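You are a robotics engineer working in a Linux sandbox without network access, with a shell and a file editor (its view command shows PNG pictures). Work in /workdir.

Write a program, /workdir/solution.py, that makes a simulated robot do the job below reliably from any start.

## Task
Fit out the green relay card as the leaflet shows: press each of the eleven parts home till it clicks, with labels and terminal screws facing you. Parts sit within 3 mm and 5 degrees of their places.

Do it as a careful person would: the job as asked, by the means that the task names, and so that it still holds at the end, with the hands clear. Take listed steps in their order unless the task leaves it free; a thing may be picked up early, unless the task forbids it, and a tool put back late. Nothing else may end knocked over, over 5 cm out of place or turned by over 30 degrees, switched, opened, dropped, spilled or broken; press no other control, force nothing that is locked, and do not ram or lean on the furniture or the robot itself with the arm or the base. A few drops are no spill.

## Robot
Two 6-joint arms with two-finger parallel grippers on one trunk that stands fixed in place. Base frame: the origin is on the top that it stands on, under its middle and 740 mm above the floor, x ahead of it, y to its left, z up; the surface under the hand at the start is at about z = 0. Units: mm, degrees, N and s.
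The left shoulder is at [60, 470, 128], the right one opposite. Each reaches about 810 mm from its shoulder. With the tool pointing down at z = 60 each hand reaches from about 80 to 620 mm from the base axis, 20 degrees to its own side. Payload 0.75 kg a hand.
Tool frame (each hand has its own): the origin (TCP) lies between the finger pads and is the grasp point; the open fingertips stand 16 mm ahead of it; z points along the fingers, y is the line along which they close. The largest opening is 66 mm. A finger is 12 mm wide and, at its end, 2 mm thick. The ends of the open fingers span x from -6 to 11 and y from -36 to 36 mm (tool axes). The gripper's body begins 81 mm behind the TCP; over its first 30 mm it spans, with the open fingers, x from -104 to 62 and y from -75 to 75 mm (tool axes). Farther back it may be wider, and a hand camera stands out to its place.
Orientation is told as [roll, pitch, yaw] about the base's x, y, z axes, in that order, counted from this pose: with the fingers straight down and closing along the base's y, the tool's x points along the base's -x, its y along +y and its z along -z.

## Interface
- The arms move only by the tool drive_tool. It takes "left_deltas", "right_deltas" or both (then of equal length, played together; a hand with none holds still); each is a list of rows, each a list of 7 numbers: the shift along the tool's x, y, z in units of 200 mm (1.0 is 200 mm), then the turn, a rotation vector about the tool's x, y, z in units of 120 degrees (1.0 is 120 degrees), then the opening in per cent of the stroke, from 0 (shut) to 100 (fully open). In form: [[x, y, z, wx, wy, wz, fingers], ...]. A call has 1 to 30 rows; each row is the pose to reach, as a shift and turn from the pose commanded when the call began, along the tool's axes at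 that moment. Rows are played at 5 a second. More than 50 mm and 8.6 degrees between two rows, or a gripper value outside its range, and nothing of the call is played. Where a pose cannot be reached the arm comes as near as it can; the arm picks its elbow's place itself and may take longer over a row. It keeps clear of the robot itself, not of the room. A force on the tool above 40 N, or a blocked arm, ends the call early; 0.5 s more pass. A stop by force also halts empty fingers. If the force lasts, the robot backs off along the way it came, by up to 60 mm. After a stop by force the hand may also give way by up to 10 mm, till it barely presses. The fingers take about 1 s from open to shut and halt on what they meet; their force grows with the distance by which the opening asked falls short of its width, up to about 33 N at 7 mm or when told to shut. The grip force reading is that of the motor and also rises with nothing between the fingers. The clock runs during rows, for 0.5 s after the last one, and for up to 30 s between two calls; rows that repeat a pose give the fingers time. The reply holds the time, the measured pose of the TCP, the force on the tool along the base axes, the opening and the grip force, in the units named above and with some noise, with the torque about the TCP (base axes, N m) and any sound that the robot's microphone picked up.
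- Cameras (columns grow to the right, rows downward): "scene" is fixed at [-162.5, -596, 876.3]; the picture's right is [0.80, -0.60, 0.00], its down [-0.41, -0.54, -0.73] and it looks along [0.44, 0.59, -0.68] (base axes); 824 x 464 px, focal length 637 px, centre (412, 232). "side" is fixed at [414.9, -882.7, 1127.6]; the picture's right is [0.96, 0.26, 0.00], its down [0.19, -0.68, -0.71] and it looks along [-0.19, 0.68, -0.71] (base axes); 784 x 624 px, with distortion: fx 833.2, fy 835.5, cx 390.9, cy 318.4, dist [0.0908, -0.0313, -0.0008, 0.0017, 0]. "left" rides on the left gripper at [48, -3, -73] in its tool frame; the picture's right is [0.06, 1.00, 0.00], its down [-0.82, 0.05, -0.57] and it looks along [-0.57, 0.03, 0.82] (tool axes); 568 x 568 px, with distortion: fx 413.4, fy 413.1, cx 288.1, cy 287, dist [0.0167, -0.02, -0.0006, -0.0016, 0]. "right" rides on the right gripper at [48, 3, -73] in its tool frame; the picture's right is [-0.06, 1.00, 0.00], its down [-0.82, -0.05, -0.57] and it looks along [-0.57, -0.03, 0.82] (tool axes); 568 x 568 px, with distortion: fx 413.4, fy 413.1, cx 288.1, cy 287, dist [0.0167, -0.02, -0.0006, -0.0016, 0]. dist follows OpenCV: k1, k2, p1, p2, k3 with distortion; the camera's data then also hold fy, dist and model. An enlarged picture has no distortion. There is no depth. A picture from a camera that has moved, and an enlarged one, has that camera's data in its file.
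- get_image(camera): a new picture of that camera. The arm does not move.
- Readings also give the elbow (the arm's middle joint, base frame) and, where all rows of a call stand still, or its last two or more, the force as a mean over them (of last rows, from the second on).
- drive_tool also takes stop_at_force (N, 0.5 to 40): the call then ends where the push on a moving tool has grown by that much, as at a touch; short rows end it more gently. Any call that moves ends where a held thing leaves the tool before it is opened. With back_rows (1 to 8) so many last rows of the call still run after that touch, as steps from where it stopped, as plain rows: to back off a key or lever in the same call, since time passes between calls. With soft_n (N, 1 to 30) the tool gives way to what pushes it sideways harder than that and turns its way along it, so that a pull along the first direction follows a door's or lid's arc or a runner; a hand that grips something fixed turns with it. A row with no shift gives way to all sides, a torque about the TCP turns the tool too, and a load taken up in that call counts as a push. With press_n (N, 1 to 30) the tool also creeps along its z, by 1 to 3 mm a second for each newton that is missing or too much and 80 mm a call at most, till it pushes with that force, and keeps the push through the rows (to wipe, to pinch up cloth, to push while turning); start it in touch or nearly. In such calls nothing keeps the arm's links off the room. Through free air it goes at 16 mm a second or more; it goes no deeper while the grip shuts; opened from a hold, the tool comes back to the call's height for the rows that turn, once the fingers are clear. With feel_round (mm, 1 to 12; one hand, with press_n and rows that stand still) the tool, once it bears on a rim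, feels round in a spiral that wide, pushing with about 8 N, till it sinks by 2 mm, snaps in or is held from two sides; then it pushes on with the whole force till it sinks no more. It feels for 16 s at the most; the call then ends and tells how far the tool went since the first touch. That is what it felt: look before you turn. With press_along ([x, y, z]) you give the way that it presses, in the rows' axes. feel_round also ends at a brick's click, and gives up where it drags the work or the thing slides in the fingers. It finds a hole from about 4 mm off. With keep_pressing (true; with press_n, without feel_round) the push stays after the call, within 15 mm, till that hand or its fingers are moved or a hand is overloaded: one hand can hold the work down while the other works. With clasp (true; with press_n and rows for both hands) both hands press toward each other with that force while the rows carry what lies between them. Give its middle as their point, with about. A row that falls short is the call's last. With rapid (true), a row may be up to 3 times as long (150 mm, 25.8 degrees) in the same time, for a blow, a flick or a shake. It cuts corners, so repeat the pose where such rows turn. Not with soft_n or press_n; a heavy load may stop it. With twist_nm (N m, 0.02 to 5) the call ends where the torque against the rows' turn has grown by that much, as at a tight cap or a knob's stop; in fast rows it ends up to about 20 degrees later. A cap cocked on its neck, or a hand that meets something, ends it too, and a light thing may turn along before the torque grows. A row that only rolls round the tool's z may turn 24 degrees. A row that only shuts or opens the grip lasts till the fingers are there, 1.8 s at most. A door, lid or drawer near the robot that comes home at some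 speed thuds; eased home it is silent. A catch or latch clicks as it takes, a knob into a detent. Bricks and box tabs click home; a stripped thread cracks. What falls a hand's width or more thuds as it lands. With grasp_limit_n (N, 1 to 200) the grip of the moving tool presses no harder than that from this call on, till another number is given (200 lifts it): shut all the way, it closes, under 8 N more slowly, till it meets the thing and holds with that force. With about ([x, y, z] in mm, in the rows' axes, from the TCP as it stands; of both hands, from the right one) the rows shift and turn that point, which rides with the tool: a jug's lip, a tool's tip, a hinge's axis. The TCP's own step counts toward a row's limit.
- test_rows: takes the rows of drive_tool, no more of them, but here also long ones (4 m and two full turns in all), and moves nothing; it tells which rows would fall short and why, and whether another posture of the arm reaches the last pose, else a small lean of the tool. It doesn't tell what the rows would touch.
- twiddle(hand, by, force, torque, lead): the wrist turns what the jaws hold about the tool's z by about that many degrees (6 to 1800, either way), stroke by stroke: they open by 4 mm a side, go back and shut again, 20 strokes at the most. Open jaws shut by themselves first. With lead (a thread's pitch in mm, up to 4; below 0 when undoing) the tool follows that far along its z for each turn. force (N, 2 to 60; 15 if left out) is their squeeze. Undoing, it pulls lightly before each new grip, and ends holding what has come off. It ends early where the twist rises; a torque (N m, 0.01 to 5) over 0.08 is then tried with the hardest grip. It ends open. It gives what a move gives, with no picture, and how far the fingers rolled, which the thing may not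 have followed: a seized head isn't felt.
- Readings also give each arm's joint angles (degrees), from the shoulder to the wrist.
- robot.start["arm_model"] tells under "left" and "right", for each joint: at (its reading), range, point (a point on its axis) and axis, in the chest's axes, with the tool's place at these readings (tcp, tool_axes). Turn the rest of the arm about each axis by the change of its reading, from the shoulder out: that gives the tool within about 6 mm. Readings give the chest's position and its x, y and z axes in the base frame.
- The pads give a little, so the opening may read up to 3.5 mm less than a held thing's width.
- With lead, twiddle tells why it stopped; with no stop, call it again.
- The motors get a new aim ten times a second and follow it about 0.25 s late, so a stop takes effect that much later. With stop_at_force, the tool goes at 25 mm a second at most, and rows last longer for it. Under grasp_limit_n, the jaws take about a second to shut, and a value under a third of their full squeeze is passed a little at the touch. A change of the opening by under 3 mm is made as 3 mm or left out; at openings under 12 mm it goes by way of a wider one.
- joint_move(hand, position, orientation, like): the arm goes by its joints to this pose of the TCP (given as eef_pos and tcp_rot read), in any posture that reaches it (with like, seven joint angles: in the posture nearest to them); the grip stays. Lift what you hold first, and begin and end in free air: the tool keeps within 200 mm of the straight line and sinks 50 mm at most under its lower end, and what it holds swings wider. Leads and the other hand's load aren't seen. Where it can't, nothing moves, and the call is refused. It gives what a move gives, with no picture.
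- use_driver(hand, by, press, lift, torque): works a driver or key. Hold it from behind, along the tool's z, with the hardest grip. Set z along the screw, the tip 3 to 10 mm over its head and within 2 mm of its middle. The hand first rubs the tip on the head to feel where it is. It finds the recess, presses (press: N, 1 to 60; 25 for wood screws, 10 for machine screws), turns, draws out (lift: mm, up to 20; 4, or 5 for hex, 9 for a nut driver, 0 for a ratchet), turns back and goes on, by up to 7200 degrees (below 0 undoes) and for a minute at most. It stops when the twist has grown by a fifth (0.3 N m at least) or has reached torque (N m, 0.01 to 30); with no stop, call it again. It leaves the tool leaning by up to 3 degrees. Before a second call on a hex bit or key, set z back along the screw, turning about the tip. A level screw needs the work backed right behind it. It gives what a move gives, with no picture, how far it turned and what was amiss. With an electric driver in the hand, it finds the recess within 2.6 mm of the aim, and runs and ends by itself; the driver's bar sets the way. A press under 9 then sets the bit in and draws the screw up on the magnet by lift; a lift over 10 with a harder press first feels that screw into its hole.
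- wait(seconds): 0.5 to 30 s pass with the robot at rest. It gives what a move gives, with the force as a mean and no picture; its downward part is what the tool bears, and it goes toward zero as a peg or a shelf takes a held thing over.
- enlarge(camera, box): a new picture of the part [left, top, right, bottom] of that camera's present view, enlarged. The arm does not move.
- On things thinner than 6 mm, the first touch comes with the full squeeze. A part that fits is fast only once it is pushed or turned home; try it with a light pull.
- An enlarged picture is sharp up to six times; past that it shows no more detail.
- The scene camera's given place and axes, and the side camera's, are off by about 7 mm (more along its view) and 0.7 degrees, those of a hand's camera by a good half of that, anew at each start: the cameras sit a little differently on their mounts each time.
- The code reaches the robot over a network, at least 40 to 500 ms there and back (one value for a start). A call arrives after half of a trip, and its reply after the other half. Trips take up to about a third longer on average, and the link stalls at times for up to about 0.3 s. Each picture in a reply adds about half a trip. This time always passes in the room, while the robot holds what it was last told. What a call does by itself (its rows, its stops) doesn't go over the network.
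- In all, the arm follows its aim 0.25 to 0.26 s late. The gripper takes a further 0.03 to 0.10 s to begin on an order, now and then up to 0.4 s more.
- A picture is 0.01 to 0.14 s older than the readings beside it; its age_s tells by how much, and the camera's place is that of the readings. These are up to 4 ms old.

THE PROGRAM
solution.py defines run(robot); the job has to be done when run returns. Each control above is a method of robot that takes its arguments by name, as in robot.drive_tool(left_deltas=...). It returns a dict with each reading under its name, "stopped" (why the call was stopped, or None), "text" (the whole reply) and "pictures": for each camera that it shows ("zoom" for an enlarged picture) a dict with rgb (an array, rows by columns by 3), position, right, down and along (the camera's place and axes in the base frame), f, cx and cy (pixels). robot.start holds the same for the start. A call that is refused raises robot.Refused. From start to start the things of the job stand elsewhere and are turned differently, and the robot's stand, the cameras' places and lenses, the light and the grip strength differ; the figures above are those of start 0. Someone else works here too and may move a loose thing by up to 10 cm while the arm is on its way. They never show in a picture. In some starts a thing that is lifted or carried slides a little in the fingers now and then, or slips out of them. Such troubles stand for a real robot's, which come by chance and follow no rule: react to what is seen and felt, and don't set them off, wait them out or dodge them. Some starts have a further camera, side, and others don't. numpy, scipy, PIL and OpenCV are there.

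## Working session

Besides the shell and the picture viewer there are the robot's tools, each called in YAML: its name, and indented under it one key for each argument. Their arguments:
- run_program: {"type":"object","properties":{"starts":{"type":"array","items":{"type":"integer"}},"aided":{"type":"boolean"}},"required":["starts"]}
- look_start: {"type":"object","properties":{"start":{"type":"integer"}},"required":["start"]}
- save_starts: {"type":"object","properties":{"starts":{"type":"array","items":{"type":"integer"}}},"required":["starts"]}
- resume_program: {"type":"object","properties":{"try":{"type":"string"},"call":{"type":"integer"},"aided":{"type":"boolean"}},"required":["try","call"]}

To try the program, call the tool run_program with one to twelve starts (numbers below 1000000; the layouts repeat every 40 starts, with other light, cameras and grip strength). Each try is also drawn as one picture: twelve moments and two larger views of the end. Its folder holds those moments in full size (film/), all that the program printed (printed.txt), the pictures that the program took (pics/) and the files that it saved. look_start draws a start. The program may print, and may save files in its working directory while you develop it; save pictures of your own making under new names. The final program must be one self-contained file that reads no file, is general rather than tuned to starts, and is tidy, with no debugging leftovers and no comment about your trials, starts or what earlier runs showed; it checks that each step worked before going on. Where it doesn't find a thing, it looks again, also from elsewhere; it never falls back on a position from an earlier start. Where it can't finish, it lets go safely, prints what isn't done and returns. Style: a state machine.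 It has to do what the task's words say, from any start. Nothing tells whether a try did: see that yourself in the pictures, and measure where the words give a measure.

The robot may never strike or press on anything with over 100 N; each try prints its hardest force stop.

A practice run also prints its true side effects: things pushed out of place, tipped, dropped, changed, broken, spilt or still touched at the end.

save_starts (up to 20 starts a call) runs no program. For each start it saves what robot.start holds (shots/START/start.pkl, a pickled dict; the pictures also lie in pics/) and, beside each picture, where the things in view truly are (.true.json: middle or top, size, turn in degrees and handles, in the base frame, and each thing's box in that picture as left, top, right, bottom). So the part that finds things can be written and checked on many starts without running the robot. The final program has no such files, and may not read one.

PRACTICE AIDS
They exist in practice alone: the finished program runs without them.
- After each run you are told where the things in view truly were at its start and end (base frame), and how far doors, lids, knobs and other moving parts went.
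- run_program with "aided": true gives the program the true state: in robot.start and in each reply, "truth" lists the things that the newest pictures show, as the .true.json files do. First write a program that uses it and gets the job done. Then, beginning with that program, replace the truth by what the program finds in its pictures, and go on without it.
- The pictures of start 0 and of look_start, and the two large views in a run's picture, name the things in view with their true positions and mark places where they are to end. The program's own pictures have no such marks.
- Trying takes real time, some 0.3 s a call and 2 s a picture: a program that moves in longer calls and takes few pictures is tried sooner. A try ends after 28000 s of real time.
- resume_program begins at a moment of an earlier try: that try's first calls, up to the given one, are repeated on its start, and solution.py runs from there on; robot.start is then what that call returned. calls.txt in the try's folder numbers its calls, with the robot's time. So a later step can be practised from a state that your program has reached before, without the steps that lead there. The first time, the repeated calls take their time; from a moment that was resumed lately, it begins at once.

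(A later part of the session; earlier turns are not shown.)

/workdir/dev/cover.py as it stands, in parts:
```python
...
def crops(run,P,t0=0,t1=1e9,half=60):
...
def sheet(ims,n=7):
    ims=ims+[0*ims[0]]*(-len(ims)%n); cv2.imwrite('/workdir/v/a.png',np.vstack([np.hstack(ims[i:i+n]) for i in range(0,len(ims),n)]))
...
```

run_program:
  starts: [533,535,537,542,547,550,556,558]

```text
start 533: the program ran to its end; ended at 805 s after 497 calls; force stops 0; side effects: none; picture: runs/064_start533/film.png
truly, at the start (base frame, mm): plug-in relay middle [300.0, 398.0, 21.0], turned -14.0 degrees; plug-in relay middle [53.0, 206.0, 21.0], turned 63.0 degrees; plug-in relay middle [141.0, 146.0, 21.0], turned 33.0 degrees; timer module middle [303.0, 237.0, 24.0], turned -179.0 degrees; processor module middle [380.0, 250.0, 11.0], turned 83.0 degrees; orange terminal block middle [387.0, -161.0, 17.0], turned 171.0 degrees; green terminal block middle [494.0, -231.0, 12.0], turned -100.0 degrees; grey terminal block middle [124.0, -41.0, 12.0], turned 128.0 degrees; red fuse middle [305.0, -224.0, 3.0], turned -77.0 degrees; beige fuse middle [328.0, -100.0, 3.0], turned 137.0 degrees; fuse cover middle [125.0, -149.0, 16.0], turned -128.0 degrees; parts holder middle [310.0, -135.0, 7.0], turned -90.0 degrees; leaflet middle [541.0, 68.0, 133.0], turned -92.0 degrees; scrap tray middle [280.0, -365.0, 15.0], turned -90.0 degrees; clogged element middle [390.0, -440.0, 18.0], turned 90.0 degrees
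truly, at the end (base frame, mm): plug-in relay middle [310.0, 157.0, 41.0], turned -90.0 degrees; plug-in relay middle [310.0, -17.0, 41.0], turned -90.0 degrees; plug-in relay middle [310.0, 99.0, 41.0], turned -90.0 degrees; timer module middle [310.0, 41.0, 44.0], turned -90.0 degrees; processor module middle [252.0, 15.0, 27.0], turned -90.0 degrees; orange terminal block middle [189.0, 155.0, 31.0], turned -90.0 degrees; green terminal block middle [189.0, 90.0, 31.0], turned -90.0 degrees; grey terminal block middle [189.0, 5.0, 31.0], turned -90.0 degrees; red fuse middle [252.0, 145.0, 31.0], turned 90.0 degrees; beige fuse middle [252.0, 119.0, 31.0], turned 90.0 degrees; fuse cover middle [252.0, 132.0, 32.0], turned 90.0 degrees; clogged element middle [390.0, -440.0, 18.0], turned 90.0 degrees; scrap tray middle [280.0, -365.0, 15.0], turned -90.0 degrees; leaflet middle [541.0, -560.0, 133.0], turned -90.0 degrees; parts holder middle [310.0, -135.0, 7.0], turned -90.0 degrees
timer module: it is not where it was thought to be
All eleven parts are home.

start 535: the program ran to its end; ended at 840 s after 544 calls; force stops 0; side effects: none; picture: runs/064_start535/film.png
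truly, at the start (base frame, mm): plug-in relay middle [376.0, 300.0, 21.0], turned 121.0 degrees; plug-in relay middle [86.0, 348.0, 21.0], turned 75.0 degrees; plug-in relay middle [372.0, 96.0, 21.0], turned 32.0 degrees; timer module middle [128.0, 138.0, 24.0], turned -89.0 degrees; processor module middle [384.0, 180.0, 11.0], turned 134.0 degrees; orange terminal block middle [121.0, -123.0, 12.0], turned -109.0 degrees; green terminal block middle [413.0, 56.0, 8.0], turned 137.0 degrees; grey terminal block middle [328.0, -216.0, 12.0], turned -157.0 degrees; red fuse middle [216.0, -194.0, 3.0], turned -161.0 degrees; beige fuse middle [434.0, -212.0, 3.0], turned 130.0 degrees; fuse cover middle [419.0, -293.0, 16.0], turned -138.0 degrees; leaflet middle [541.0, -560.0, 133.0], turned -90.0 degrees; clogged element middle [390.0, -440.0, 18.0], turned 90.0 degrees; leaflet middle [541.0, 70.0, 133.0], turned -90.0 degrees; scrap tray middle [280.0, -365.0, 15.0], turned -90.0 degrees; parts holder middle [310.0, -135.0, 7.0], turned -90.0 degrees
truly, at the end (base frame, mm): plug-in relay middle [310.0, 157.0, 41.0], turned -90.0 degrees; plug-in relay middle [310.0, -17.0, 41.0], turned -90.0 degrees; plug-in relay middle [310.0, 99.0, 41.0], turned -90.0 degrees; timer module middle [310.0, 41.0, 44.0], turned -90.0 degrees; processor module middle [252.0, 15.0, 27.0], turned -90.0 degrees; orange terminal block middle [190.0, 155.0, 31.0], turned -90.0 degrees; green terminal block middle [189.0, 90.0, 31.0], turned -90.0 degrees; grey terminal block middle [189.0, 5.0, 31.0], turned -90.0 degrees; red fuse middle [252.0, 144.0, 32.0], turned 88.0 degrees; beige fuse middle [252.0, 119.0, 31.0], turned 90.0 degrees; fuse cover middle [252.0, 132.0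, 32.0], turned -90.0 degrees; clogged element middle [390.0, -440.0, 18.0], turned 90.0 degrees; scrap tray middle [280.0, -365.0, 15.0], turned -90.0 degrees; leaflet middle [541.0, -560.0, 133.0], turned -90.0 degrees; parts holder middle [310.0, -135.0, 7.0], turned -90.0 degrees
red fuse: the hand was stopped: stopped in row 8 (right hand): the held thing left the tool; the commanded pose is now the measured one
red fuse: the hand was stopped on its way: stopped in row 5 (left hand): the held thing left the tool; the commanded pose is now the measured one
All eleven parts are home.

start 537: the program ran to its end; ended at 754 s after 461 calls; force stops 0; side effects: none; picture: runs/064_start537/film.png
truly, at the start (base frame, mm): plug-in relay middle [407.0, 166.0, 21.0], turned 43.0 degrees; plug-in relay middle [237.0, 284.0, 21.0], turned -7.0 degrees; plug-in relay middle [86.0, 312.0, 21.0], turned -176.0 degrees; timer module middle [342.0, 326.0, 24.0], turned 47.0 degrees; processor module middle [412.0, 373.0, 11.0], turned 7.0 degrees; orange terminal block middle [67.0, -108.0, 12.0], turned 110.0 degrees; green terminal block middle [190.0, -119.0, 8.0], turned 113.0 degrees; grey terminal block middle [326.0, 239.0, 12.0], turned -31.0 degrees; red fuse middle [357.0, 22.0, 3.0], turned -1.0 degrees; beige fuse middle [469.0, -210.0, 3.0], turned -159.0 degrees; fuse cover middle [347.0, -222.0, 16.0], turned -35.0 degrees; parts holder middle [310.0, -135.0, 7.0], turned -90.0 degrees; leaflet middle [553.0, 88.0, 133.0], turned -90.0 degrees; scrap tray middle [280.0, -365.0, 15.0], turned -90.0 degrees; clogged element middle [390.0, -440.0, 18.0], turned 90.0 degrees
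truly, at the end (base frame, mm): plug-in relay middle [310.0, 99.0, 41.0], turned -90.0 degrees; plug-in relay middle [310.0, 157.0, 41.0], turned -90.0 degrees; plug-in relay middle [310.0, -17.0, 41.0], turned -90.0 degrees; timer module middle [310.0, 41.0, 44.0], turned -90.0 degrees; processor module middle [252.0, 15.0, 27.0], turned -90.0 degrees; orange terminal block middle [189.0, 155.0, 31.0], turned -90.0 degrees; green terminal block middle [189.0, 90.0, 31.0], turned -90.0 degrees; grey terminal block middle [189.0, 5.0, 31.0], turned -90.0 degrees; red fuse middle [252.0, 145.0, 31.0], turned -90.0 degrees; beige fuse middle [252.0, 119.0, 31.0], turned 90.0 degrees; fuse cover middle [252.0, 132.0, 32.0], turned -90.0 degrees; clogged element middle [390.0, -440.0, 18.0], turned 90.0 degrees; scrap tray middle [280.0, -365.0, 15.0], turned -90.0 degrees; leaflet middle [541.0, -560.0, 133.0], turned -90.0 degrees; parts holder middle [310.0, -135.0, 7.0], turned -90.0 degrees
All eleven parts are home.

start 542: the program ran to its end; ended at 981 s after 588 calls; force stops 0; side effects: none; picture: runs/064_start542/film.png
truly, at the start (base frame, mm): plug-in relay middle [232.0, 252.0, 21.0], turned -38.0 degrees; plug-in relay middle [356.0, 233.0, 21.0], turned 100.0 degrees; plug-in relay middle [89.0, 231.0, 21.0], turned 83.0 degrees; timer module middle [332.0, 432.0, 24.0], turned -66.0 degrees; processor module middle [460.0, 346.0, 11.0], turned -157.0 degrees; orange terminal block middle [328.0, -213.0, 12.0], turned -108.0 degrees; green terminal block middle [116.0, -86.0, 8.0], turned 59.0 degrees; grey terminal block middle [323.0, -84.0, 8.0], turned 50.0 degrees; red fuse middle [144.0, -77.0, 3.0], turned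 157.0 degrees; beige fuse middle [379.0, -39.0, 3.0], turned 26.0 degrees; fuse cover middle [423.0, -269.0, 16.0], turned 40.0 degrees; leaflet middle [526.0, 63.0, 133.0], turned -89.0 degrees; parts holder middle [310.0, -135.0, 7.0], turned -90.0 degrees; scrap tray middle [280.0, -365.0, 15.0], turned -90.0 degrees
truly, at the end (base frame, mm): plug-in relay middle [310.0, 99.0, 41.0], turned -90.0 degrees; plug-in relay middle [310.0, 157.0, 41.0], turned -90.0 degrees; plug-in relay middle [310.0, -17.0, 41.0], turned -90.0 degrees; timer module middle [310.0, 41.0, 44.0], turned -90.0 degrees; processor module middle [252.0, 15.0, 27.0], turned -90.0 degrees; orange terminal block middle [189.0, 155.0, 31.0], turned -90.0 degrees; green terminal block middle [189.0, 90.0, 31.0], turned -90.0 degrees; grey terminal block middle [189.0, 5.0, 31.0], turned -90.0 degrees; red fuse middle [252.0, 145.0, 32.0], turned -90.0 degrees; beige fuse middle [252.0, 119.0, 31.0], turned 90.0 degrees; fuse cover middle [252.0, 132.0, 32.0], turned 90.0 degrees; clogged element middle [390.0, -440.0, 18.0], turned 90.0 degrees; scrap tray middle [280.0, -365.0, 15.0], turned -90.0 degrees; leaflet middle [541.0, -560.0, 133.0], turned -90.0 degrees; parts holder middle [310.0, -135.0, 7.0], turned -90.0 degrees
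green terminal block: the hand was stopped on its way: stopped in row 7 (left hand): the held thing left the tool; the commanded pose is now the measured one
All eleven parts are home.

start 547: the program ran to its end; ended at 911 s after 519 calls; force stops 0; side effects: none; picture: runs/064_start547/film.png
truly, at the start (base frame, mm): plug-in relay middle [143.0, 168.0, 21.0], turned 107.0 degrees; plug-in relay middle [155.0, 315.0, 21.0], turned -165.0 degrees; plug-in relay middle [330.0, 236.0, 21.0], turned 41.0 degrees; timer module middle [80.0, 195.0, 24.0], turned 105.0 degrees; processor module middle [252.0, 345.0, 11.0], turned 36.0 degrees; orange terminal block middle [185.0, -71.0, 12.0], turned 153.0 degrees; green terminal block middle [142.0, -122.0, 8.0], turned 63.0 degrees; grey terminal block middle [90.0, 13.0, 12.0], turned -64.0 degrees; red fuse middle [360.0, -5.0, 3.0], turned 111.0 degrees; beige fuse middle [525.0, -143.0, 3.0], turned -77.0 degrees; fuse cover middle [370.0, -234.0, 16.0], turned 148.0 degrees; parts holder middle [310.0, -135.0, 7.0], turned -90.0 degrees; leaflet middle [536.0, 108.0, 133.0], turned -87.0 degrees; scrap tray middle [280.0, -365.0, 15.0], turned -90.0 degrees; clogged element middle [390.0, -440.0, 18.0], turned 90.0 degrees
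truly, at the end (base frame, mm): plug-in relay middle [310.0, 99.0, 41.0], turned -90.0 degrees; plug-in relay middle [310.0, -17.0, 41.0], turned -90.0 degrees; plug-in relay middle [310.0, 157.0, 41.0], turned -90.0 degrees; timer module middle [310.0, 41.0, 44.0], turned -90.0 degrees; processor module middle [252.0, 15.0, 27.0], turned -90.0 degrees; orange terminal block middle [189.0, 155.0, 31.0], turned -90.0 degrees; green terminal block middle [189.0, 90.0, 31.0], turned -90.0 degrees; grey terminal block middle [189.0, 5.0, 31.0], turned -90.0 degrees; red fuse middle [252.0, 145.0, 31.0], turned -90.0 degrees; beige fuse middle [252.0, 119.0, 31.0], turned 90.0 degrees; fuse cover middle [252.0, 132.0, 32.0], turned -90.0 degrees; clogged element middle [390.0, -440.0, 18.0], turned 90.0 degrees; scrap tray middle [280.0, -365.0, 15.0], turned -90.0 degrees; leaflet middle [541.0, -560.0, 133.0], turned -90.0 degrees; parts holder middle [310.0, -135.0, 7.0], turned -90.0 degrees
red fuse: the fingers did not get hold of it
red fuse: it is not where it was thought to be
All eleven parts are home.

start 550: the program ran to its end; ended at 758 s after 466 calls; force stops 0; side effects: none; picture: runs/064_start550/film.png
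truly, at the start (base frame, mm): plug-in relay middle [254.0, 399.0, 21.0], turned 115.0 degrees; plug-in relay middle [394.0, 92.0, 21.0], turned -165.0 degrees; plug-in relay middle [389.0, 11.0, 21.0], turned 59.0 degrees; timer module middle [101.0, 308.0, 24.0], turned 63.0 degrees; processor module middle [271.0, 258.0, 11.0], turned -158.0 degrees; orange terminal block middle [133.0, -113.0, 12.0], turned 138.0 degrees; green terminal block middle [135.0, -13.0, 8.0], turned -44.0 degrees; grey terminal block middle [81.0, -197.0, 12.0], turned 1.0 degrees; red fuse middle [254.0, -76.0, 7.0], turned 89.0 degrees; beige fuse middle [147.0, -144.0, 10.0], turned -83.0 degrees; fuse cover middle [114.0, -53.0, 16.0], turned -153.0 degrees; parts holder middle [310.0, -135.0, 7.0], turned -90.0 degrees; leaflet middle [546.0, 74.0, 133.0], turned -89.0 degrees; scrap tray middle [280.0, -365.0, 15.0], turned -90.0 degrees
truly, at the end (base frame, mm): plug-in relay middle [310.0, -17.0, 41.0], turned -90.0 degrees; plug-in relay middle [310.0, 99.0, 41.0], turned -90.0 degrees; plug-in relay middle [310.0, 157.0, 41.0], turned -90.0 degrees; timer module middle [310.0, 41.0, 44.0], turned -90.0 degrees; processor module middle [252.0, 15.0, 27.0], turned -90.0 degrees; orange terminal block middle [189.0, 155.0, 31.0], turned -90.0 degrees; green terminal block middle [189.0, 90.0, 31.0], turned -90.0 degrees; grey terminal block middle [189.0, 5.0, 31.0], turned -90.0 degrees; red fuse middle [252.0, 145.0, 31.0], turned 90.0 degrees; beige fuse middle [252.0, 119.0, 32.0], turned 90.0 degrees; fuse cover middle [252.0, 132.0, 32.0], turned 90.0 degrees; clogged element middle [390.0, -440.0, 18.0], turned 90.0 degrees; scrap tray middle [280.0, -365.0,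 15.0], turned -90.0 degrees; leaflet middle [541.0, -560.0, 133.0], turned -90.0 degrees; parts holder middle [310.0, -135.0, 7.0], turned -90.0 degrees
All eleven parts are home.

start 556: the program ran to its end; ended at 811 s after 503 calls; force stops 0; side effects: none; picture: runs/064_start556/film.png
truly, at the start (base frame, mm): plug-in relay middle [368.0, 169.0, 21.0], turned -167.0 degrees; plug-in relay middle [106.0, 228.0, 21.0], turned -119.0 degrees; plug-in relay middle [137.0, 326.0, 21.0], turned -9.0 degrees; timer module middle [247.0, 261.0, 24.0], turned -34.0 degrees; processor module middle [240.0, 345.0, 11.0], turned -126.0 degrees; orange terminal block middle [188.0, -70.0, 12.0], turned 86.0 degrees; green terminal block middle [340.0, -252.0, 8.0], turned 106.0 degrees; grey terminal block middle [391.0, 7.0, 12.0], turned -57.0 degrees; red fuse middle [398.0, 107.0, 3.0], turned 174.0 degrees; beige fuse middle [443.0, -156.0, 3.0], turned 61.0 degrees; fuse cover middle [141.0, -195.0, 16.0], turned -33.0 degrees; parts holder middle [310.0, -135.0, 7.0], turned -90.0 degrees; leaflet middle [531.0, 168.0, 133.0], turned -91.0 degrees; scrap tray middle [280.0, -365.0, 15.0], turned -90.0 degrees
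truly, at the end (base frame, mm): plug-in relay middle [310.0, 157.0, 41.0], turned -90.0 degrees; plug-in relay middle [310.0, -17.0, 41.0], turned -90.0 degrees; plug-in relay middle [310.0, 99.0, 41.0], turned -90.0 degrees; timer module middle [310.0, 41.0, 44.0], turned -90.0 degrees; processor module middle [252.0, 15.0, 27.0], turned -90.0 degrees; orange terminal block middle [189.0, 155.0, 31.0], turned -90.0 degrees; green terminal block middle [189.0, 90.0, 31.0], turned -90.0 degrees; grey terminal block middle [189.0, 5.0, 31.0], turned -90.0 degrees; red fuse middle [252.0, 145.0, 31.0], turned -89.0 degrees; fuse cover middle [252.0, 132.0, 32.0], turned 90.0 degrees; clogged element middle [390.0, -440.0, 18.0], turned 90.0 degrees; scrap tray middle [280.0, -365.0, 15.0], turned -90.0 degrees; leaflet middle [541.0, -560.0, 133.0], turned -90.0 degrees; parts holder middle [310.0, -135.0, 7.0], turned -90.0 degrees; leaflet middle [531.0, 168.0, 133.0], turned -91.0 degrees
All eleven parts are home.

start 558: the program ran to its end; ended at 710 s after 446 calls; force stops 0; side effects: none; picture: runs/064_start558/film.png
truly, at the start (base frame, mm): plug-in relay middle [270.0, 239.0, 21.0], turned 148.0 degrees; plug-in relay middle [422.0, 152.0, 21.0], turned 149.0 degrees; plug-in relay middle [395.0, 336.0, 21.0], turned 21.0 degrees; timer module middle [312.0, 376.0, 24.0], turned -143.0 degrees; processor module middle [85.0, 180.0, 11.0], turned -174.0 degrees; orange terminal block middle [429.0, -26.0, 12.0], turned -106.0 degrees; green terminal block middle [184.0, -59.0, 8.0], turned -152.0 degrees; grey terminal block middle [436.0, -190.0, 12.0], turned 6.0 degrees; red fuse middle [381.0, -203.0, 3.0], turned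 -144.0 degrees; beige fuse middle [450.0, -277.0, 3.0], turned -92.0 degrees; fuse cover middle [215.0, -151.0, 16.0], turned -82.0 degrees; leaflet middle [579.0, 83.0, 133.0], turned -89.0 degrees; parts holder middle [360.0, -135.0, 7.0], turned -90.0 degrees; scrap tray middle [330.0, -365.0, 15.0], turned -90.0 degrees
truly, at the end (base frame, mm): plug-in relay middle [360.0, 157.0, 41.0], turned -90.0 degrees; plug-in relay middle [360.0, 99.0, 41.0], turned -90.0 degrees; plug-in relay middle [360.0, -17.0, 41.0], turned -90.0 degrees; timer module middle [360.0, 41.0, 44.0], turned -90.0 degrees; processor module middle [302.0, 15.0, 27.0], turned -90.0 degrees; orange terminal block middle [239.0, 155.0, 31.0], turned -90.0 degrees; green terminal block middle [239.0, 90.0, 31.0], turned -90.0 degrees; grey terminal block middle [239.0, 5.0, 31.0], turned -90.0 degrees; red fuse middle [302.0, 145.0, 31.0], turned -90.0 degrees; beige fuse middle [302.0, 119.0, 31.0], turned 90.0 degrees; fuse cover middle [302.0, 132.0, 32.0], turned -90.0 degrees; scrap tray middle [330.0, -365.0, 15.0], turned -90.0 degrees; clogged element middle [440.0, -440.0, 18.0], turned 90.0 degrees; leaflet middle [591.0, -560.0, 133.0], turned -90.0 degrees; parts holder middle [360.0, -135.0, 7.0], turned -90.0 degrees
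All eleven parts are home.
```

```bash
cd /workdir/dev && python -c "
from cover import *
a=crops('064_556',(252,132,32),150,520,half=38)
print(len(a)); sheet(a[-14:])
"
cd /workdir
for d in runs/06[0-4]_*; do cmp -s $d/solution.py solution.py || echo "differs $d"; done
echo tries $(ls -d runs/06[0-4]_* | wc -l)
echo layouts $(for d in runs/06[0-4]_*; do echo $(( ${d##*start} % 40 )); done | sort -un | wc -l)
echo "--- slips"; grep -E "left the tool|slipped out" runs/06[0-4]_*/printed.txt | cut -c1-70
echo "--- all"; cat runs/06[0-4]_*/printed.txt | sed -E 's/^[a-z ]+: //; s/: stopped in row.*//' | sort | uniq -c | sort -rn
echo "tries with part not as last seen: $(grep -lE 'no longer lies|not where it was' runs/06[0-4]_*/printed.txt | wc -l)"
echo "most lines in one try: $(wc -l runs/06[0-4]_*/printed.txt | sort -n | tail -2 | head -1)"
```

```text
11
tries 40
layouts 40
--- slips
runs/060_start574/printed.txt:beige fuse: the hand was stopped: stoppe
runs/060_start574/printed.txt:beige fuse: the hand was stopped on its 
runs/062_start517/printed.txt:processor module: the hand was stopped o
runs/062_start517/printed.txt:beige fuse: the hand was stopped on its 
runs/062_start522/printed.txt:beige fuse: the hand was stopped on its 
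runs/063_start525/printed.txt:red fuse: it has slipped out of the fing
runs/064_start535/printed.txt:red fuse: the hand was stopped: stopped 
runs/064_start535/printed.txt:red fuse: the hand was stopped on its wa
runs/064_start542/printed.txt:green terminal block: the hand was stopp
--- all
     40 All eleven parts are home.
     17 it is not where it was thought to be
     11 it no longer lies as it did
      6 the hand was stopped on its way
      2 the hand was stopped
      1 the fingers have no room to take it
      1 the fingers did not get hold of it
      1 the fingers did not get down beside it
      1 it has slipped out of the fingers
      1 it has slid too far in the fingers
tries with part not as last seen: 16
most lines in one try:    5 runs/063_start530/printed.txt
```

View /workdir/v/a.png

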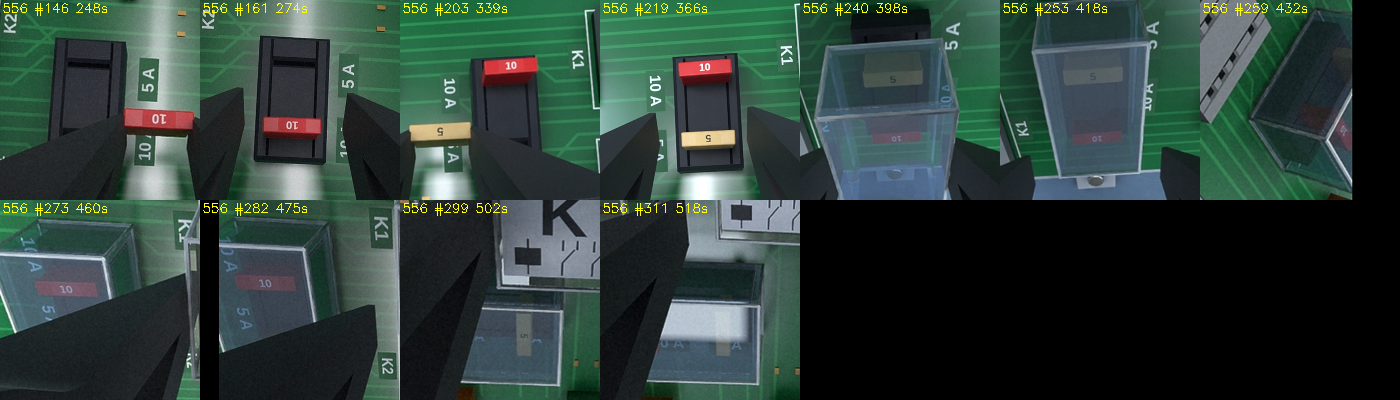

